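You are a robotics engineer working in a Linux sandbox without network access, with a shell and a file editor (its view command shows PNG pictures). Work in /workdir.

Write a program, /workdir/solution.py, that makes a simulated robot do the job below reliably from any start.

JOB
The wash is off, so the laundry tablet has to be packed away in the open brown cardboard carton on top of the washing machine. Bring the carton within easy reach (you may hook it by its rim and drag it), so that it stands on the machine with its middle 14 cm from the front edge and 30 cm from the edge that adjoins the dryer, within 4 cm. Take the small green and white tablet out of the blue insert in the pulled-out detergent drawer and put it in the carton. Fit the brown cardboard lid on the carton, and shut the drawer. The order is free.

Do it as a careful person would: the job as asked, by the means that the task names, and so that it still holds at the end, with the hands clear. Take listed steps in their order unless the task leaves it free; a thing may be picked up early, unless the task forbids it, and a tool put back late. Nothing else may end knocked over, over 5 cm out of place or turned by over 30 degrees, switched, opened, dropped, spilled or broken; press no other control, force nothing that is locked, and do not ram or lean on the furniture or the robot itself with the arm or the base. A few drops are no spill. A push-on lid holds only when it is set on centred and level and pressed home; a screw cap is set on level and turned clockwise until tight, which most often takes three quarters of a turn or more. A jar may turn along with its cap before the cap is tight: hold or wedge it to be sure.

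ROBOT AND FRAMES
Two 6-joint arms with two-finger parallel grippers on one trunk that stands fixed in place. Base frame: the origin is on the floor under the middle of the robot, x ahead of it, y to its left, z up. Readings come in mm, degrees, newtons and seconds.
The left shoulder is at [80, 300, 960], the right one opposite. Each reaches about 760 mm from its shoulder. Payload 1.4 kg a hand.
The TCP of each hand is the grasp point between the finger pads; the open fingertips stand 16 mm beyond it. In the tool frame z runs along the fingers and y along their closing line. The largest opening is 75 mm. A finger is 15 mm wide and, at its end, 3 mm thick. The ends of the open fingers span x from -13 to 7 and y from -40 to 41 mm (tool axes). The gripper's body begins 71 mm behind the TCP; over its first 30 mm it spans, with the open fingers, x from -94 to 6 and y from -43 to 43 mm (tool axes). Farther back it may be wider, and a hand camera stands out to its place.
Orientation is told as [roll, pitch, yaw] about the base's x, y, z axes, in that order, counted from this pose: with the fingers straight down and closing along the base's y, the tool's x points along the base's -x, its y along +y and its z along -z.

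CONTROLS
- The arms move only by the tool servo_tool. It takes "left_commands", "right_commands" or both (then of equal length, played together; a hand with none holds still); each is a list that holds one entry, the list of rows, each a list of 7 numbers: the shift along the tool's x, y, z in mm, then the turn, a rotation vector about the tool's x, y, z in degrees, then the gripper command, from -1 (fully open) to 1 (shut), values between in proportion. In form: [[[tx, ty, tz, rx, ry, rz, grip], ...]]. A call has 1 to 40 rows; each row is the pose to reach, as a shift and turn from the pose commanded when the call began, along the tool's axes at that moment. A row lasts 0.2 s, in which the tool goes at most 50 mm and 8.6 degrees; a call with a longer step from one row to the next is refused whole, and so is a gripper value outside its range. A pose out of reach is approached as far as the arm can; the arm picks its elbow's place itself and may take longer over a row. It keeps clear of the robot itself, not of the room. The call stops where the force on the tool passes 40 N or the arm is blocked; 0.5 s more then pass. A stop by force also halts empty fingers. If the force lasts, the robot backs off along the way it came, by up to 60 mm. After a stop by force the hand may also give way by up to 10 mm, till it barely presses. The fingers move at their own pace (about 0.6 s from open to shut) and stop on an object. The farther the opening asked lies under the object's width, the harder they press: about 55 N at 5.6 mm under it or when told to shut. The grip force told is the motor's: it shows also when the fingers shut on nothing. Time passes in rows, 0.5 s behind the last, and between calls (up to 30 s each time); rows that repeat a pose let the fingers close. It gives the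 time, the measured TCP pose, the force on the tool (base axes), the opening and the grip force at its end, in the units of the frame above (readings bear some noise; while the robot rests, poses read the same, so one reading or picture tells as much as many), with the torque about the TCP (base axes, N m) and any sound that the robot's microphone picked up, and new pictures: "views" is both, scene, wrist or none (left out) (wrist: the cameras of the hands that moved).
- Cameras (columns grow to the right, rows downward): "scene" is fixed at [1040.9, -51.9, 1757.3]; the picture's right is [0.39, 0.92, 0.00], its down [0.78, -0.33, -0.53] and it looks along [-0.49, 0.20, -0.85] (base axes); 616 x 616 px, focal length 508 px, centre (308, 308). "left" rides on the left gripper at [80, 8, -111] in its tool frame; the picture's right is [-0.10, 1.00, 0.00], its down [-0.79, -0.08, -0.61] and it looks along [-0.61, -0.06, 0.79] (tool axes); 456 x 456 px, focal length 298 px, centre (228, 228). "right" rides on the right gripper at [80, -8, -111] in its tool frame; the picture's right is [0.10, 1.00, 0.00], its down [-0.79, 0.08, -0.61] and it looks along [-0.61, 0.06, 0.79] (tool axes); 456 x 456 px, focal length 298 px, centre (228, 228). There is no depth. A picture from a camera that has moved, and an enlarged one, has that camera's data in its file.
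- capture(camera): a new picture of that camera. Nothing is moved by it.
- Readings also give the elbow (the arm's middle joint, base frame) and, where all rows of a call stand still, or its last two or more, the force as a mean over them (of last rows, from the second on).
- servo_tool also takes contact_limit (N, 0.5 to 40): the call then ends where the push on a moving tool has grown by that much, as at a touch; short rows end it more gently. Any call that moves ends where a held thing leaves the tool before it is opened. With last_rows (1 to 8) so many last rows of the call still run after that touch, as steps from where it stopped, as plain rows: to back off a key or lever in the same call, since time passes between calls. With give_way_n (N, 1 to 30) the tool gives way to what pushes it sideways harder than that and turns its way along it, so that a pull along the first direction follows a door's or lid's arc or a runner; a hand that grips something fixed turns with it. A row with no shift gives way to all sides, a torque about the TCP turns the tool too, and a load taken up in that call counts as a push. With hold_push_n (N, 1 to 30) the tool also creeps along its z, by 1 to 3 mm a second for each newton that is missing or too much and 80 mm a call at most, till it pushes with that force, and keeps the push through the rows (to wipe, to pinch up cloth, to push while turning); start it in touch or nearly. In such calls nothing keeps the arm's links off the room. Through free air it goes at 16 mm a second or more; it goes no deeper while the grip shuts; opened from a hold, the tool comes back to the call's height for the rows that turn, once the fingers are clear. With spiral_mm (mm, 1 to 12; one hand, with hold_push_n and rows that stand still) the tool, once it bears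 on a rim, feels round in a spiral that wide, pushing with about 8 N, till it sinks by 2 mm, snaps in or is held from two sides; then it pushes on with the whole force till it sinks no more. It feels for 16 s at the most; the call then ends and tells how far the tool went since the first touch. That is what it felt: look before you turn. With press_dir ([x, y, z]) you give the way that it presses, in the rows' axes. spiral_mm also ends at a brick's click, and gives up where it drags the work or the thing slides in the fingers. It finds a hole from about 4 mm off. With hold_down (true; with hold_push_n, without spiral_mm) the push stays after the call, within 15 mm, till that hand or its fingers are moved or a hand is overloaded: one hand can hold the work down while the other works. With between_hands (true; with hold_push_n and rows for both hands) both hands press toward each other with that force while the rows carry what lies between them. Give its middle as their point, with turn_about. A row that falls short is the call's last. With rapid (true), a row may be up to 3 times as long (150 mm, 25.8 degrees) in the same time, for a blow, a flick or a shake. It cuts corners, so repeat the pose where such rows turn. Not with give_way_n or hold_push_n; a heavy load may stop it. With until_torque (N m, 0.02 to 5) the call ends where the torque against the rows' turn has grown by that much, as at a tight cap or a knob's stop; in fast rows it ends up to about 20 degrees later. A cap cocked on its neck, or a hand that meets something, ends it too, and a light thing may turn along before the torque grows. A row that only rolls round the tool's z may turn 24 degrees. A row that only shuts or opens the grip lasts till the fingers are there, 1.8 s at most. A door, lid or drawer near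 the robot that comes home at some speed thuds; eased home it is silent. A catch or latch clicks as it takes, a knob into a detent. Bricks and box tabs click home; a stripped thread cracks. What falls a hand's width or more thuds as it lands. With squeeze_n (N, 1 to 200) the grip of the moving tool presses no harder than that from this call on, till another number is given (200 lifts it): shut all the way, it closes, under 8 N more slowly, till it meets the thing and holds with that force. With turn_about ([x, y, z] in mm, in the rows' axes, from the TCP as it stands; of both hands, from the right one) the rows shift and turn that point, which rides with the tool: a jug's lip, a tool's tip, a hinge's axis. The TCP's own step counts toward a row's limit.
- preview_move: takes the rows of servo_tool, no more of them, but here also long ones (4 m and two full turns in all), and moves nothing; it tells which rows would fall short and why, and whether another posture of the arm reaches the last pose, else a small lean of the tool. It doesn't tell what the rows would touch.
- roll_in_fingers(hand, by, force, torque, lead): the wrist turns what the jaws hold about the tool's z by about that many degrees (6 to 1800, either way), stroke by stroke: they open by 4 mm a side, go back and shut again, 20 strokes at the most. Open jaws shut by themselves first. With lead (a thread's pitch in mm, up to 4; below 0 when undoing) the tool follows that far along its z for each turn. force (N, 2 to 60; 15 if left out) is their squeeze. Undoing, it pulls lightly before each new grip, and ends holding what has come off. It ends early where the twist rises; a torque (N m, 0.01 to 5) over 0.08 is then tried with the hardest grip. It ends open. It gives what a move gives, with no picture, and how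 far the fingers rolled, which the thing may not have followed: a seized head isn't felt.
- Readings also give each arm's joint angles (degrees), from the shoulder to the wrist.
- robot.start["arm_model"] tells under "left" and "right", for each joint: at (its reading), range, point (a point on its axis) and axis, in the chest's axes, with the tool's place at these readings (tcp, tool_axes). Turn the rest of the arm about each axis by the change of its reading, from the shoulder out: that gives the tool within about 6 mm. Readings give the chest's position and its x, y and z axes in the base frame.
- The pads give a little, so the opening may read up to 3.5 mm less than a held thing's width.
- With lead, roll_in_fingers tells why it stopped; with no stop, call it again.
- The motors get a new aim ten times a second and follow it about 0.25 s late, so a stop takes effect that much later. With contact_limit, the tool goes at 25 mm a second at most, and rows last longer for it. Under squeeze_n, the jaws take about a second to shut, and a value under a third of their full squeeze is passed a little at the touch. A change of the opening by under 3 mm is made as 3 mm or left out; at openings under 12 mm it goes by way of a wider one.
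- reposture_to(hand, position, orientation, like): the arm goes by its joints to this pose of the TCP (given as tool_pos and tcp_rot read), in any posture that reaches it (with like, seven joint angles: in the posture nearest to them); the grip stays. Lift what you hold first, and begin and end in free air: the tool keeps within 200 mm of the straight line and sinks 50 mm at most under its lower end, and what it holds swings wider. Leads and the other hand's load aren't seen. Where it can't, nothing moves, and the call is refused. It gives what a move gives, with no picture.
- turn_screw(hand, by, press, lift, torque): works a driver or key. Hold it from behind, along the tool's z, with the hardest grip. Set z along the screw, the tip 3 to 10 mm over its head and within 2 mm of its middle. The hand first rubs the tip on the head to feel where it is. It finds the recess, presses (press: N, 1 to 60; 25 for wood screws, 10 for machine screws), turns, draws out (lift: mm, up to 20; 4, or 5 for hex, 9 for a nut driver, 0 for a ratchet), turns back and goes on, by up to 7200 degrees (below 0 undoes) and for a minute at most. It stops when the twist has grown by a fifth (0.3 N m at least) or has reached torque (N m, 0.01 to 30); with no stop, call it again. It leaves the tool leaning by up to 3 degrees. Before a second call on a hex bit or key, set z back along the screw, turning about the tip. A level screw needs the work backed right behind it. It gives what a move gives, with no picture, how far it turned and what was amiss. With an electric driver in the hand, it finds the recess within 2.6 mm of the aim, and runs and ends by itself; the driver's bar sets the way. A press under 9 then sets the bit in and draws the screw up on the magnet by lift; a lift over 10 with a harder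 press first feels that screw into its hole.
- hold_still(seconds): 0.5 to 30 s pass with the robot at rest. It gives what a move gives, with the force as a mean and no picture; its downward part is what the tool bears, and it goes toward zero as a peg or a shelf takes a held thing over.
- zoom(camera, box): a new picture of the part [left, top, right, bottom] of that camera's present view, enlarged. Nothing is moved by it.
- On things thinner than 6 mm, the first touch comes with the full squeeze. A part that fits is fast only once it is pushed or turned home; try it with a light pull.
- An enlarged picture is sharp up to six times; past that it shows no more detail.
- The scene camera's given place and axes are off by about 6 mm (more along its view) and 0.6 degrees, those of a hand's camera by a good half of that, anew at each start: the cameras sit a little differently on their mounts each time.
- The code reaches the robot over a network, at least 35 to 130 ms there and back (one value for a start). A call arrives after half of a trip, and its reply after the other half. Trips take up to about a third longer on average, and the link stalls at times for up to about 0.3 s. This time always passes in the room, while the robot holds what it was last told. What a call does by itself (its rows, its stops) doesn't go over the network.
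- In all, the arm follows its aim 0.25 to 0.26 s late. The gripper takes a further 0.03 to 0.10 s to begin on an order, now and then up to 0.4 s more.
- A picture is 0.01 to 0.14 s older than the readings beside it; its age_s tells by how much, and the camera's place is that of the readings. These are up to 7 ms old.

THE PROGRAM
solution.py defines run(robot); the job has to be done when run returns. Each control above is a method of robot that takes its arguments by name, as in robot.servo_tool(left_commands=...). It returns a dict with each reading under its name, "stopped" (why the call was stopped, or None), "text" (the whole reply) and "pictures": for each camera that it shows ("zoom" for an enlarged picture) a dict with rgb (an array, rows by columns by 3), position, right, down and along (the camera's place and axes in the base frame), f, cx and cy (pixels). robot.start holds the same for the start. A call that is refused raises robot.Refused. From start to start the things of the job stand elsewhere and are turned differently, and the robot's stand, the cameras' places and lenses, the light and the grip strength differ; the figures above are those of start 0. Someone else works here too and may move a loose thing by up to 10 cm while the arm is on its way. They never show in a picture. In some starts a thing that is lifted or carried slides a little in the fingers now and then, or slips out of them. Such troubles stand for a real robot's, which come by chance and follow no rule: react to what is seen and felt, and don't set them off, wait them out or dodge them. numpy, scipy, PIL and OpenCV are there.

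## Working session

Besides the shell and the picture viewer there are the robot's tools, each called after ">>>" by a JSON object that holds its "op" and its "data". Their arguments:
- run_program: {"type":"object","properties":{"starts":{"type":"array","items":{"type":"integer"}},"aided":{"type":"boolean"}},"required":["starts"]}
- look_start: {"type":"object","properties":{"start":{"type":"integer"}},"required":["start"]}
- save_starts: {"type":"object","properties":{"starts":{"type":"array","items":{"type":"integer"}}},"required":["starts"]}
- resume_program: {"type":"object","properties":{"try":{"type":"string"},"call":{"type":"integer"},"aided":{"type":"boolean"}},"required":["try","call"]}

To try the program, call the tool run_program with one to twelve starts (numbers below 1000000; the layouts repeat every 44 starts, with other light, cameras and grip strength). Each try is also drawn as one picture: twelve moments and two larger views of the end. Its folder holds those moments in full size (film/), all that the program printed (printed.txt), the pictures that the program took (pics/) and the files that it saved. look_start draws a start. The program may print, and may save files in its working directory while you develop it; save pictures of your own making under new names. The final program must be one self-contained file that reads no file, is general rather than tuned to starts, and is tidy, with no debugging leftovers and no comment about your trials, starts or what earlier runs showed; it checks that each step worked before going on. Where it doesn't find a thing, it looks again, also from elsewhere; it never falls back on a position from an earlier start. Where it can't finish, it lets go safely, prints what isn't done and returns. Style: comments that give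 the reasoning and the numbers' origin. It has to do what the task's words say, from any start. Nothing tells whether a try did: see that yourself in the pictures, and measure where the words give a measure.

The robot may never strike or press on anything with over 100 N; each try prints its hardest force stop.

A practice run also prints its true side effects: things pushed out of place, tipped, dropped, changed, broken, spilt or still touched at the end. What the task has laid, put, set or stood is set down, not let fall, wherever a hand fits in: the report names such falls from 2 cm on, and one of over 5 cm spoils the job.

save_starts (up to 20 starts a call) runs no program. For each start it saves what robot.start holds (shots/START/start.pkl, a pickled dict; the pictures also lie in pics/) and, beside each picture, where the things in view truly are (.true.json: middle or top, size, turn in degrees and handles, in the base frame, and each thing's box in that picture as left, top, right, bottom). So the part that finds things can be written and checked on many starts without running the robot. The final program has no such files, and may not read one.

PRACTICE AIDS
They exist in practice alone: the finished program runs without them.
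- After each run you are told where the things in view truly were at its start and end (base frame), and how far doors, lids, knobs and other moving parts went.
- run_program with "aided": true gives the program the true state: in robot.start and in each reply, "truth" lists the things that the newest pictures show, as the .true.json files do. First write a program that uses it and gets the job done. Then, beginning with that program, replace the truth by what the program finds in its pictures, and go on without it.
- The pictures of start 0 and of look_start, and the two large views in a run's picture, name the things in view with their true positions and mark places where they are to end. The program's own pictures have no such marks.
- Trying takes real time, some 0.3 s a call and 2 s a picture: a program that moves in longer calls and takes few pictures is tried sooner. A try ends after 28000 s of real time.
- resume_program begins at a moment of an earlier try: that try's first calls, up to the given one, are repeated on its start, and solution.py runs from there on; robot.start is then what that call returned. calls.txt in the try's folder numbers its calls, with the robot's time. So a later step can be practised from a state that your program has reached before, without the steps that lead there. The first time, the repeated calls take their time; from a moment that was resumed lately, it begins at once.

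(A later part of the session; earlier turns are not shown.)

>>> {"op": "run_program", "data": {"starts": [442,443,444,445,446,447,454,455,461,467,469,485]}}

```text
start 442: the program ran to its end; ended at 279 s after 195 calls; force stops 0; side effects: none; picture: runs/061_start442/film.png
truly, at the start (base frame, mm): keepsake box middle [775.0, 249.0, 898.0], turned 143.0 degrees; washing machine top top [740.0, 210.0, 850.0], turned -90.0 degrees; laundry tablet middle [554.0, -108.0, 754.0], turned -90.0 degrees; keepsake box lid middle [519.0, 307.0, 862.0], turned 105.0 degrees; washing machine detergent drawer middle [554.0, -133.0, 763.0], slid to 170.0 (shut 0.0, open 170.0); detergent insert middle [554.0, -108.0, 766.0], turned 0.0 degrees; washing machine programme dial middle [732.0, -31.0, 779.0], turned to 0.0 degrees (shut 0.0, open 300.0)
truly, at the end (base frame, mm): keepsake box middle [739.0, 122.0, 898.0], turned 113.0 degrees; washing machine top top [740.0, 210.0, 850.0], turned -90.0 degrees; keepsake box lid middle [739.0, 124.0, 936.0], turned 113.0 degrees; washing machine detergent drawer middle [554.0, 37.0, 763.0], slid to 0.0 (shut 0.0, open 170.0)
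truly, parts that move: washing machine detergent drawer slides from 0 (shut) to 170 (open) mm: 170 at the start, 0 to 170 on the way, 0 at the end; washing machine programme dial turns from 0 (shut) to 300 (open) degrees: 0 at the start, 0 to 0 on the way, 0 at the end; washing machine start key slides from 0 (shut) to 2 (open) mm: -0 at the start, -0 to -0 on the way, -0 at the end; washing machine power key slides from 0 (shut) to 2 (open) mm: -0 at the start, -0 to -0 on the way, -0 at the end; washing machine drum turns from 0 (shut) to 360 (open) degrees: 0 at the start, 0 to 0 on the way, 0 at the end; washing machine door turns from 0 (shut) to 125 (open) degrees: 0 at the start, 0 to 0 on the way, 0 at the end
Done.

start 443: the program ran to its end; ended at 322 s after 232 calls; force stops 0; side effects: none; picture: runs/061_start443/film.png
truly, at the start (base frame, mm): keepsake box middle [672.0, 358.0, 898.0], turned 8.0 degrees; washing machine top top [590.0, 260.0, 850.0], turned -90.0 degrees; laundry tablet middle [404.0, -58.0, 754.0], turned -90.0 degrees; keepsake box lid middle [392.0, 199.0, 862.0], turned 73.0 degrees; washing machine detergent drawer middle [404.0, -83.0, 763.0], slid to 170.0 (shut 0.0, open 170.0); detergent insert middle [404.0, -58.0, 766.0], turned 0.0 degrees; washing machine programme dial middle [582.0, 19.0, 779.0], turned to 0.0 degrees (shut 0.0, open 300.0)
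truly, at the end (base frame, mm): keepsake box middle [602.0, 181.0, 898.0], turned 75.0 degrees; keepsake box lid middle [604.0, 182.0, 936.0], turned 75.0 degrees; washing machine detergent drawer middle [404.0, 87.0, 763.0], slid to -0.0 (shut 0.0, open 170.0)
truly, parts that move: washing machine detergent drawer slides from 0 (shut) to 170 (open) mm: 170 at the start, -0 to 170 on the way, -0 at the end; washing machine programme dial turns from 0 (shut) to 300 (open) degrees: 0 at the start, 0 to 0 on the way, 0 at the end; washing machine door turns from 0 (shut) to 125 (open) degrees: 0 at the start, 0 to 0 on the way, 0 at the end; washing machine start key slides from 0 (shut) to 2 (open) mm: -0 at the start, -0 to -0 on the way, -0 at the end; washing machine power key slides from 0 (shut) to 2 (open) mm: -0 at the start, -0 to -0 on the way, -0 at the end
Setback: the lid has been moved
Done.

start 444: the program ran to its end; ended at 289 s after 217 calls; force stops 0; side effects: none; picture: runs/061_start444/film.png
truly, at the start (base frame, mm): keepsake box middle [715.0, 324.0, 898.0], turned -65.0 degrees; washing machine top top [690.0, 260.0, 850.0], turned -90.0 degrees; laundry tablet middle [504.0, -58.0, 754.0], turned -90.0 degrees; keepsake box lid middle [496.0, 405.0, 862.0], turned -97.0 degrees; washing machine detergent drawer middle [504.0, -83.0, 763.0], slid to 170.0 (shut 0.0, open 170.0); detergent insert middle [504.0, -58.0, 766.0], turned 0.0 degrees; washing machine programme dial middle [682.0, 19.0, 779.0], turned to 0.0 degrees (shut 0.0, open 300.0)
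truly, at the end (base frame, mm): keepsake box middle [684.0, 183.0, 898.0], turned -96.0 degrees; keepsake box lid middle [684.0, 185.0, 936.0], turned -96.0 degrees; washing machine detergent drawer middle [504.0, 87.0, 763.0], slid to -0.0 (shut 0.0, open 170.0)
truly, parts that move: washing machine detergent drawer slides from 0 (shut) to 170 (open) mm: 170 at the start, -0 to 170 on the way, -0 at the end; washing machine programme dial turns from 0 (shut) to 300 (open) degrees: 0 at the start, 0 to 0 on the way, 0 at the end; washing machine start key slides from 0 (shut) to 2 (open) mm: -0 at the start, -0 to -0 on the way, -0 at the end; washing machine door turns from 0 (shut) to 125 (open) degrees: 0 at the start, 0 to 0 on the way, 0 at the end; washing machine power key slides from 0 (shut) to 2 (open) mm: -0 at the start, -0 to -0 on the way, -0 at the end
Done.

start 445: the program ran to its end; ended at 327 s after 237 calls; force stops 1, the hardest at 40 N; side effects: none; picture: runs/061_start445/film.png
truly, at the start (base frame, mm): keepsake box middle [740.0, -496.0, 898.0], turned -141.0 degrees; washing machine top top [686.0, -318.0, 850.0], turned 135.0 degrees; laundry tablet middle [593.0, 38.0, 754.0], turned 135.0 degrees; keepsake box lid middle [874.0, -246.0, 862.0], turned 175.0 degrees; washing machine detergent drawer middle [575.0, 56.0, 763.0], slid to 170.0 (shut 0.0, open 170.0); laundry soap bar middle [493.0, -436.0, 864.0], turned 135.0 degrees; detergent insert middle [593.0, 38.0, 766.0], turned -135.0 degrees; tumble dryer cord middle [569.0, -769.0, 781.0]; tumble dryer plug middle [583.0, -781.0, 1080.0], turned -135.0 degrees; washing machine cord middle [648.0, -703.0, 777.0]
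truly, at the end (base frame, mm): keepsake box middle [634.0, -273.0, 898.0], turned -173.0 degrees; keepsake box lid middle [633.0, -274.0, 936.0], turned -173.0 degrees; washing machine detergent drawer middle [695.0, -64.0, 763.0], slid to -0.0 (shut 0.0, open 170.0); laundry soap bar middle [493.0, -436.0, 864.0], turned 135.0 degrees
truly, parts that move: washing machine detergent drawer slides from 0 (shut) to 170 (open) mm: 170 at the start, -0 to 170 on the way, -0 at the end; washing machine door turns from 0 (shut) to 125 (open) degrees: 0 at the start, 0 to 0 on the way, 0 at the end; washing machine programme dial turns from 0 (shut) to 300 (open) degrees: 0 at the start, 0 to 0 on the way, 0 at the end
Setback: the finger has slipped on the lid
Done.

start 446: the program ran to its end; ended at 239 s after 146 calls; force stops 0; side effects: cufflink box lid on the floor; picture: runs/061_start446/film.png
truly, at the start (base frame, mm): keepsake box middle [732.0, 395.0, 898.0], turned -19.0 degrees; washing machine top top [590.0, 260.0, 850.0], turned -90.0 degrees; laundry tablet middle [404.0, -58.0, 754.0], turned -90.0 degrees; keepsake box lid middle [411.0, 251.0, 862.0], turned 13.0 degrees; washing machine detergent drawer middle [404.0, -83.0, 763.0], slid to 170.0 (shut 0.0, open 170.0); detergent insert middle [404.0, -58.0, 766.0], turned 0.0 degrees; washing machine programme dial middle [582.0, 19.0, 779.0], turned to 0.0 degrees (shut 0.0, open 300.0)
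truly, at the end (base frame, mm): keepsake box middle [602.0, 407.0, 898.0], turned -20.0 degrees; washing machine top top [590.0, 260.0, 850.0], turned -90.0 degrees; keepsake box lid middle [309.0, -262.0, 12.0], turned 24.0 degrees; washing machine detergent drawer middle [404.0, 87.0, 763.0], slid to -0.0 (shut 0.0, open 170.0); washing machine programme dial middle [582.0, 19.0, 779.0], turned to 0.0 degrees (shut 0.0, open 300.0)
truly, parts that move: washing machine detergent drawer slides from 0 (shut) to 170 (open) mm: 170 at the start, -0 to 170 on the way, -0 at the end; washing machine programme dial turns from 0 (shut) to 300 (open) degrees: 0 at the start, 0 to 0 on the way, 0 at the end; washing machine start key slides from 0 (shut) to 2 (open) mm: -0 at the start, -0 to -0 on the way, -0 at the end; washing machine power key slides from 0 (shut) to 2 (open) mm: -0 at the start, -0 to -0 on the way, -0 at the end; washing machine door turns from 0 (shut) to 125 (open) degrees: 0 at the start, 0 to 0 on the way, 0 at the end
Setback: the finger has slipped on the lid
Setback: the carton and the lid aren't both to be seen
Setback: the carton and the lid aren't both to be seen
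Setback: the carton and the lid aren't both to be seen
Setback: the carton and the lid aren't both to be seen
Setback: the carton and the lid aren't both to be seen
Setback: the carton and the lid aren't both to be seen
Setback: the carton and the lid aren't both to be seen
Setback: the carton and the lid aren't both to be seen
Setback: the carton and the lid aren't both to be seen
Setback: the carton and the lid aren't both to be seen
Setback: the carton and the lid aren't both to be seen
Setback: the carton and the lid aren't both to be seen
Setback: the carton and the lid aren't both to be seen
Not done: the lid isn't home; the carton isn't in its place

start 447: the program ran to its end; ended at 257 s after 179 calls; force stops 0; side effects: none; picture: runs/061_start447/film.png
truly, at the start (base frame, mm): keepsake box middle [746.0, 403.0, 898.0], turned 6.0 degrees; washing machine top top [640.0, 310.0, 850.0], turned -90.0 degrees; laundry tablet middle [454.0, -8.0, 754.0], turned -90.0 degrees; keepsake box lid middle [440.0, 443.0, 862.0], turned 61.0 degrees; washing machine detergent drawer middle [454.0, -33.0, 763.0], slid to 170.0 (shut 0.0, open 170.0); detergent insert middle [454.0, -8.0, 766.0], turned 0.0 degrees; washing machine programme dial middle [632.0, 69.0, 779.0], turned to 0.0 degrees (shut 0.0, open 300.0); laundry soap bar middle [818.0, 210.0, 864.0], turned -90.0 degrees
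truly, at the end (base frame, mm): keepsake box middle [625.0, 247.0, 898.0], turned 4.0 degrees; washing machine top top [640.0, 310.0, 850.0], turned -90.0 degrees; keepsake box lid middle [624.0, 248.0, 936.0], turned 4.0 degrees; washing machine detergent drawer middle [454.0, 137.0, 763.0], slid to 0.0 (shut 0.0, open 170.0)
truly, parts that move: washing machine detergent drawer slides from 0 (shut) to 170 (open) mm: 170 at the start, 0 to 170 on the way, 0 at the end; washing machine programme dial turns from 0 (shut) to 300 (open) degrees: 0 at the start, 0 to 0 on the way, 0 at the end; washing machine start key slides from 0 (shut) to 2 (open) mm: -0 at the start, -0 to -0 on the way, -0 at the end; washing machine power key slides from 0 (shut) to 2 (open) mm: -0 at the start, -0 to -0 on the way, -0 at the end; washing machine door turns from 0 (shut) to 125 (open) degrees: 0 at the start, 0 to 0 on the way, 0 at the end
Done.

start 454: the program ran to its end; ended at 242 s after 176 calls; force stops 1, the hardest at 40 N; side effects: none; picture: runs/061_start454/film.png
truly, at the start (base frame, mm): keepsake box middle [615.0, -346.0, 898.0], turned -158.0 degrees; washing machine top top [686.0, -318.0, 850.0], turned 135.0 degrees; laundry tablet middle [593.0, 38.0, 754.0], turned 135.0 degrees; keepsake box lid middle [741.0, -141.0, 862.0], turned 161.0 degrees; washing machine detergent drawer middle [575.0, 56.0, 763.0], slid to 170.0 (shut 0.0, open 170.0); laundry soap bar middle [400.0, -343.0, 864.0], turned 135.0 degrees; washing machine power key middle [350.0, -325.0, 775.0], slid to -0.0 (shut 0.0, open 2.0); washing machine start key middle [389.0, -286.0, 775.0], slid to -0.0 (shut 0.0, open 2.0); washing machine programme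 dial middle [521.0, -142.0, 779.0], turned to 0.0 degrees (shut 0.0, open 300.0); detergent insert middle [593.0, 38.0, 766.0], turned -135.0 degrees
truly, at the end (base frame, mm): keepsake box middle [628.0, -275.0, 898.0], turned -173.0 degrees; washing machine top top [686.0, -318.0, 850.0], turned 135.0 degrees; keepsake box lid middle [628.0, -275.0, 936.0], turned -173.0 degrees; washing machine detergent drawer middle [695.0, -64.0, 763.0], slid to -0.0 (shut 0.0, open 170.0); laundry soap bar middle [400.0, -343.0, 864.0], turned 135.0 degrees
truly, parts that move: washing machine detergent drawer slides from 0 (shut) to 170 (open) mm: 170 at the start, -0 to 170 on the way, -0 at the end; washing machine power key slides from 0 (shut) to 2 (open) mm: -0 at the start, -0 to -0 on the way, -0 at the end; washing machine start key slides from 0 (shut) to 2 (open) mm: -0 at the start, -0 to -0 on the way, -0 at the end; washing machine programme dial turns from 0 (shut) to 300 (open) degrees: 0 at the start, 0 to 0 on the way, 0 at the end; washing machine door turns from 0 (shut) to 125 (open) degrees: 0 at the start, 0 to 0 on the way, 0 at the end
Done.

start 455: the program ran to its end; ended at 260 s after 187 calls; force stops 0; side effects: none; picture: runs/061_start455/film.png
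truly, at the start (base frame, mm): keepsake box middle [588.0, -461.0, 898.0], turned 132.0 degrees; washing machine top top [686.0, -318.0, 850.0], turned 135.0 degrees; laundry tablet middle [593.0, 38.0, 754.0], turned 135.0 degrees; keepsake box lid middle [718.0, -112.0, 862.0], turned 103.0 degrees; washing machine detergent drawer middle [575.0, 56.0, 763.0], slid to 170.0 (shut 0.0, open 170.0); tumble dryer programme dial middle [170.0, -464.0, 779.0], turned to 0.0 degrees (shut 0.0, open 210.0); laundry soap bar middle [403.0, -346.0, 864.0], turned 135.0 degrees; washing machine power key middle [350.0, -325.0, 775.0], slid to -0.0 (shut 0.0, open 2.0); detergent insert middle [593.0, 38.0, 766.0], turned -135.0 degrees; washing machine start key middle [389.0, -286.0, 775.0], slid to -0.0 (shut 0.0, open 2.0); tumble dryer cord middle [569.0, -769.0, 781.0]; tumble dryer door middle [74.0, -550.0, 510.0], turned to 0.0 degrees (shut 0.0, open 125.0); tumble dryer plug middle [583.0, -781.0, 1080.0], turned -135.0 degrees; washing machine cord middle [648.0, -703.0, 777.0]
truly, at the end (base frame, mm): keepsake box middle [641.0, -241.0, 898.0], turned 131.0 degrees; keepsake box lid middle [642.0, -241.0, 936.0], turned 131.0 degrees; washing machine detergent drawer middle [695.0, -64.0, 763.0], slid to 0.0 (shut 0.0, open 170.0); laundry soap bar middle [403.0, -346.0, 864.0], turned 135.0 degrees
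truly, parts that move: washing machine detergent drawer slides from 0 (shut) to 170 (open) mm: 170 at the start, 0 to 170 on the way, 0 at the end; tumble dryer programme dial turns from 0 (shut) to 210 (open) degrees: 0 at the start, 0 to 0 on the way, 0 at the end; washing machine power key slides from 0 (shut) to 2 (open) mm: -0 at the start, -0 to -0 on the way, -0 at the end; washing machine start key slides from 0 (shut) to 2 (open) mm: -0 at the start, -0 to -0 on the way, -0 at the end; tumble dryer door turns from 0 (shut) to 125 (open) degrees: 0 at the start, 0 to 0 on the way, 0 at the end; washing machine programme dial turns from 0 (shut) to 300 (open) degrees: 0 at the start, 0 to 0 on the way, 0 at the end; washing machine door turns from 0 (shut) to 125 (open) degrees: 0 at the start, 0 to 0 on the way, 0 at the end; washing machine drum turns from 0 (shut) to 360 (open) degrees: 0 at the start, 0 to 0 on the way, 0 at the end
Done.

start 461: the program ran to its end; ended at 275 s after 202 calls; force stops 0; side effects: none; picture: runs/061_start461/film.png
truly, at the start (base frame, mm): keepsake box middle [389.0, 895.0, 898.0], turned 133.0 degrees; washing machine top top [375.0, 672.0, 850.0], turned -45.0 degrees; laundry tablet middle [468.0, 315.0, 754.0], turned -45.0 degrees; keepsake box lid middle [281.0, 613.0, 862.0], turned -15.0 degrees; washing machine detergent drawer middle [486.0, 297.0, 763.0], slid to 170.0 (shut 0.0, open 170.0); detergent insert middle [468.0, 315.0, 766.0], turned 45.0 degrees; washing machine programme dial middle [540.0, 496.0, 779.0], turned to 0.0 degrees (shut 0.0, open 300.0); washing machine door middle [549.0, 494.0, 510.0], turned to 0.0 degrees (shut 0.0, open 125.0); washing machine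 start key middle [672.0, 640.0, 775.0], slid to -0.0 (shut 0.0, open 2.0)
truly, at the end (base frame, mm): keepsake box middle [438.0, 609.0, 898.0], turned -164.0 degrees; keepsake box lid middle [439.0, 611.0, 936.0], turned 16.0 degrees; washing machine detergent drawer middle [366.0, 418.0, 763.0], slid to -0.0 (shut 0.0, open 170.0)
truly, parts that move: washing machine detergent drawer slides from 0 (shut) to 170 (open) mm: 170 at the start, -0 to 170 on the way, -0 at the end; washing machine programme dial turns from 0 (shut) to 300 (open) degrees: 0 at the start, 0 to 0 on the way, 0 at the end; washing machine door turns from 0 (shut) to 125 (open) degrees: 0 at the start, 0 to 0 on the way, 0 at the end; washing machine start key slides from 0 (shut) to 2 (open) mm: -0 at the start, -0 to -0 on the way, -0 at the end; washing machine power key slides from 0 (shut) to 2 (open) mm: -0 at the start, -0 to -0 on the way, -0 at the end
Done.

start 467: the program ran to its end; ended at 284 s after 213 calls; force stops 0; side effects: none; picture: runs/061_start467/film.png
truly, at the start (base frame, mm): keepsake box middle [317.0, 736.0, 898.0], turned 117.0 degrees; washing machine top top [375.0, 672.0, 850.0], turned -45.0 degrees; laundry tablet middle [468.0, 315.0, 754.0], turned -45.0 degrees; keepsake box lid middle [214.0, 539.0, 862.0], turned -54.0 degrees; washing machine detergent drawer middle [486.0, 297.0, 763.0], slid to 170.0 (shut 0.0, open 170.0)
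truly, at the end (base frame, mm): keepsake box middle [433.0, 609.0, 898.0], turned 160.0 degrees; keepsake box lid middle [431.0, 608.0, 936.0], turned -20.0 degrees; washing machine detergent drawer middle [366.0, 418.0, 763.0], slid to -0.0 (shut 0.0, open 170.0)
truly, parts that move: washing machine detergent drawer slides from 0 (shut) to 170 (open) mm: 170 at the start, -0 to 170 on the way, -0 at the end; washing machine programme dial turns from 0 (shut) to 300 (open) degrees: 0 at the start, 0 to 0 on the way, 0 at the end; washing machine door turns from 0 (shut) to 125 (open) degrees: 0 at the start, 0 to 0 on the way, 0 at the end; washing machine start key slides from 0 (shut) to 2 (open) mm: -0 at the start, -0 to -0 on the way, -0 at the end; washing machine power key slides from 0 (shut) to 2 (open) mm: -0 at the start, -0 to -0 on the way, -0 at the end; tumble dryer programme dial turns from 0 (shut) to 210 (open) degrees: 0 at the start, 0 to 0 on the way, 0 at the end
Setback: the finger has slipped on the lid
Done.

start 469: the program ran to its end; ended at 292 s after 220 calls; force stops 0; side effects: none; picture: runs/061_start469/film.png
truly, at the start (base frame, mm): keepsake box middle [316.0, 824.0, 898.0], turned -67.0 degrees; washing machine top top [375.0, 672.0, 850.0], turned -45.0 degrees; laundry tablet middle [468.0, 315.0, 754.0], turned -45.0 degrees; keepsake box lid middle [183.0, 644.0, 862.0], turned 148.0 degrees; washing machine detergent drawer middle [486.0, 297.0, 763.0], slid to 170.0 (shut 0.0, open 170.0); detergent insert middle [468.0, 315.0, 766.0], turned 45.0 degrees; washing machine programme dial middle [540.0, 496.0, 779.0], turned to 0.0 degrees (shut 0.0, open 300.0)
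truly, at the end (base frame, mm): keepsake box middle [417.0, 607.0, 898.0], turned 6.0 degrees; keepsake box lid middle [416.0, 608.0, 936.0], turned -174.0 degrees; washing machine detergent drawer middle [366.0, 418.0, 763.0], slid to -0.0 (shut 0.0, open 170.0)
truly, parts that move: washing machine detergent drawer slides from 0 (shut) to 170 (open) mm: 170 at the start, -0 to 170 on the way, -0 at the end; washing machine programme dial turns from 0 (shut) to 300 (open) degrees: 0 at the start, 0 to 0 on the way, 0 at the end; washing machine door turns from 0 (shut) to 125 (open) degrees: 0 at the start, 0 to 0 on the way, 0 at the end; washing machine start key slides from 0 (shut) to 2 (open) mm: -0 at the start, -0 to -0 on the way, -0 at the end; washing machine power key slides from 0 (shut) to 2 (open) mm: -0 at the start, -0 to -0 on the way, -0 at the end; tumble dryer programme dial turns from 0 (shut) to 210 (open) degrees: 0 at the start, 0 to 0 on the way, 0 at the end
Done.

start 485: the program ran to its end; ended at 308 s after 233 calls; force stops 0; side effects: none; picture: runs/061_start485/film.png
truly, at the start (base frame, mm): keepsake box middle [743.0, 327.0, 898.0], turned 96.0 degrees; washing machine top top [640.0, 310.0, 850.0], turned -90.0 degrees; laundry tablet middle [454.0, -8.0, 754.0], turned -90.0 degrees; keepsake box lid middle [467.0, 380.0, 862.0], turned -34.0 degrees; washing machine detergent drawer middle [454.0, -33.0, 763.0], slid to 170.0 (shut 0.0, open 170.0); detergent insert middle [454.0, -8.0, 766.0], turned 0.0 degrees; washing machine programme dial middle [632.0, 69.0, 779.0], turned to 0.0 degrees (shut 0.0, open 300.0)
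truly, at the end (base frame, mm): keepsake box middle [637.0, 219.0, 898.0], turned 128.0 degrees; keepsake box lid middle [639.0, 219.0, 936.0], turned -52.0 degrees; washing machine detergent drawer middle [454.0, 137.0, 763.0], slid to 0.0 (shut 0.0, open 170.0)
truly, parts that move: washing machine detergent drawer slides from 0 (shut) to 170 (open) mm: 170 at the start, -0 to 170 on the way, 0 at the end; washing machine programme dial turns from 0 (shut) to 300 (open) degrees: 0 at the start, 0 to 0 on the way, 0 at the end; washing machine start key slides from 0 (shut) to 2 (open) mm: -0 at the start, -0 to -0 on the way, -0 at the end; washing machine power key slides from 0 (shut) to 2 (open) mm: -0 at the start, -0 to -0 on the way, -0 at the end; washing machine door turns from 0 (shut) to 125 (open) degrees: 0 at the start, 0 to 0 on the way, 0 at the end
Done.
```

View /workdir/runs/061_start446/film.png

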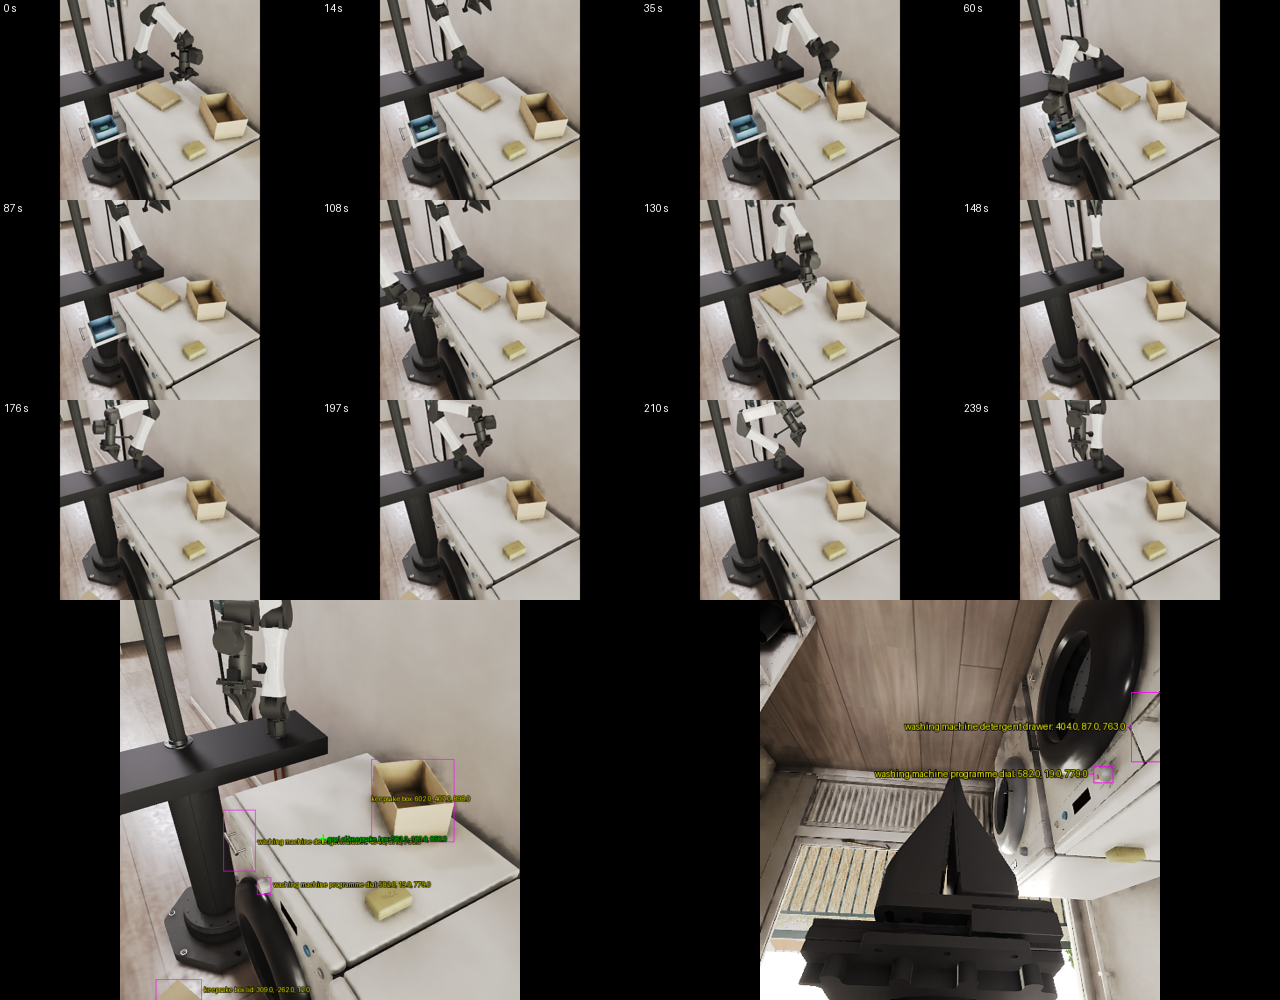

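```bash
cd /workdir/runs/061_start446; cut -c1-200 calls.txt | sed -n 60,125p; ls pics | grep png | tail -50 | tr '\n' ' '
```

```text
60 87.8 s zoom
61 89.1 s servo_tool
62 93.3 s servo_tool
63 94.2 s servo_tool
64 94.3 s capture
65 95.5 s servo_tool
66 96.3 s servo_tool
67 97.1 s servo_tool
68 101.7 s servo_tool
69 102.7 s servo_tool
70 103.8 s servo_tool
71 104.8 s servo_tool
72 105.8 s servo_tool
73 106.8 s servo_tool
74 108.0 s servo_tool
75 109.0 s servo_tool
76 110.0 s servo_tool
77 111.4 s servo_tool
78 112.9 s servo_tool
79 117.1 s servo_tool
80 117.2 s capture
81 117.7 s zoom
82 117.8 s zoom
83 123.5 s servo_tool
84 126.5 s servo_tool
85 126.6 s zoom
86 127.5 s servo_tool
87 127.6 s capture
88 129.2 s servo_tool
89 130.0 s servo_tool
90 131.2 s servo_tool
91 136.0 s servo_tool
92 136.2 s zoom
93 137.4 s servo_tool
94 141.5 s servo_tool
95 141.8 s capture
96 143.0 s zoom
97 146.2 s servo_tool
98 148.1 s servo_tool
99 148.2 s capture
100 149.4 s zoom
101 152.0 s servo_tool
102 153.8 s servo_tool
103 153.9 s capture
104 155.2 s zoom
105 158.2 s servo_tool
106 159.6 s servo_tool
107 159.7 s capture
108 161.0 s zoom
109 164.7 s servo_tool
110 167.1 s servo_tool
111 167.2 s capture
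112 168.7 s zoom
113 172.1 s servo_tool
114 176.4 s servo_tool
115 176.5 s capture
116 177.8 s zoom
117 184.8 s servo_tool
118 186.2 s servo_tool
119 186.3 s capture
120 187.6 s zoom
121 191.2 s servo_tool
122 196.7 s servo_tool
123 196.8 s capture
124 198.1 s zoom
125 201.1 s servo_tool
011_zoom.png 012_zoom.png 013_zoom.png 017_zoom.png 019_left.png 025_zoom.png 027_zoom.png 032_scene.png 033_zoom.png 034_zoom.png 035_zoom.png 040_left.png 056_zoom.png 058_left.png 068_scene.png 069_zoom.png 070_zoom.png 075_right.png 094_scene.png 095_zoom.png 096_zoom.png 100_zoom.png 102_left.png 108_zoom.png 112_scene.png 113_zoom.png 116_scene.png 117_zoom.png 120_scene.png 121_zoom.png 124_scene.png 125_zoom.png 128_scene.png 129_zoom.png 133_scene.png 134_zoom.png 138_scene.png 139_zoom.png 143_scene.png 144_zoom.png 147_scene.png 148_zoom.png 151_scene.png 152_zoom.png 155_scene.png 156_zoom.png 159_scene.png 160_zoom.png 163_scene.png 164_zoom.png 
```

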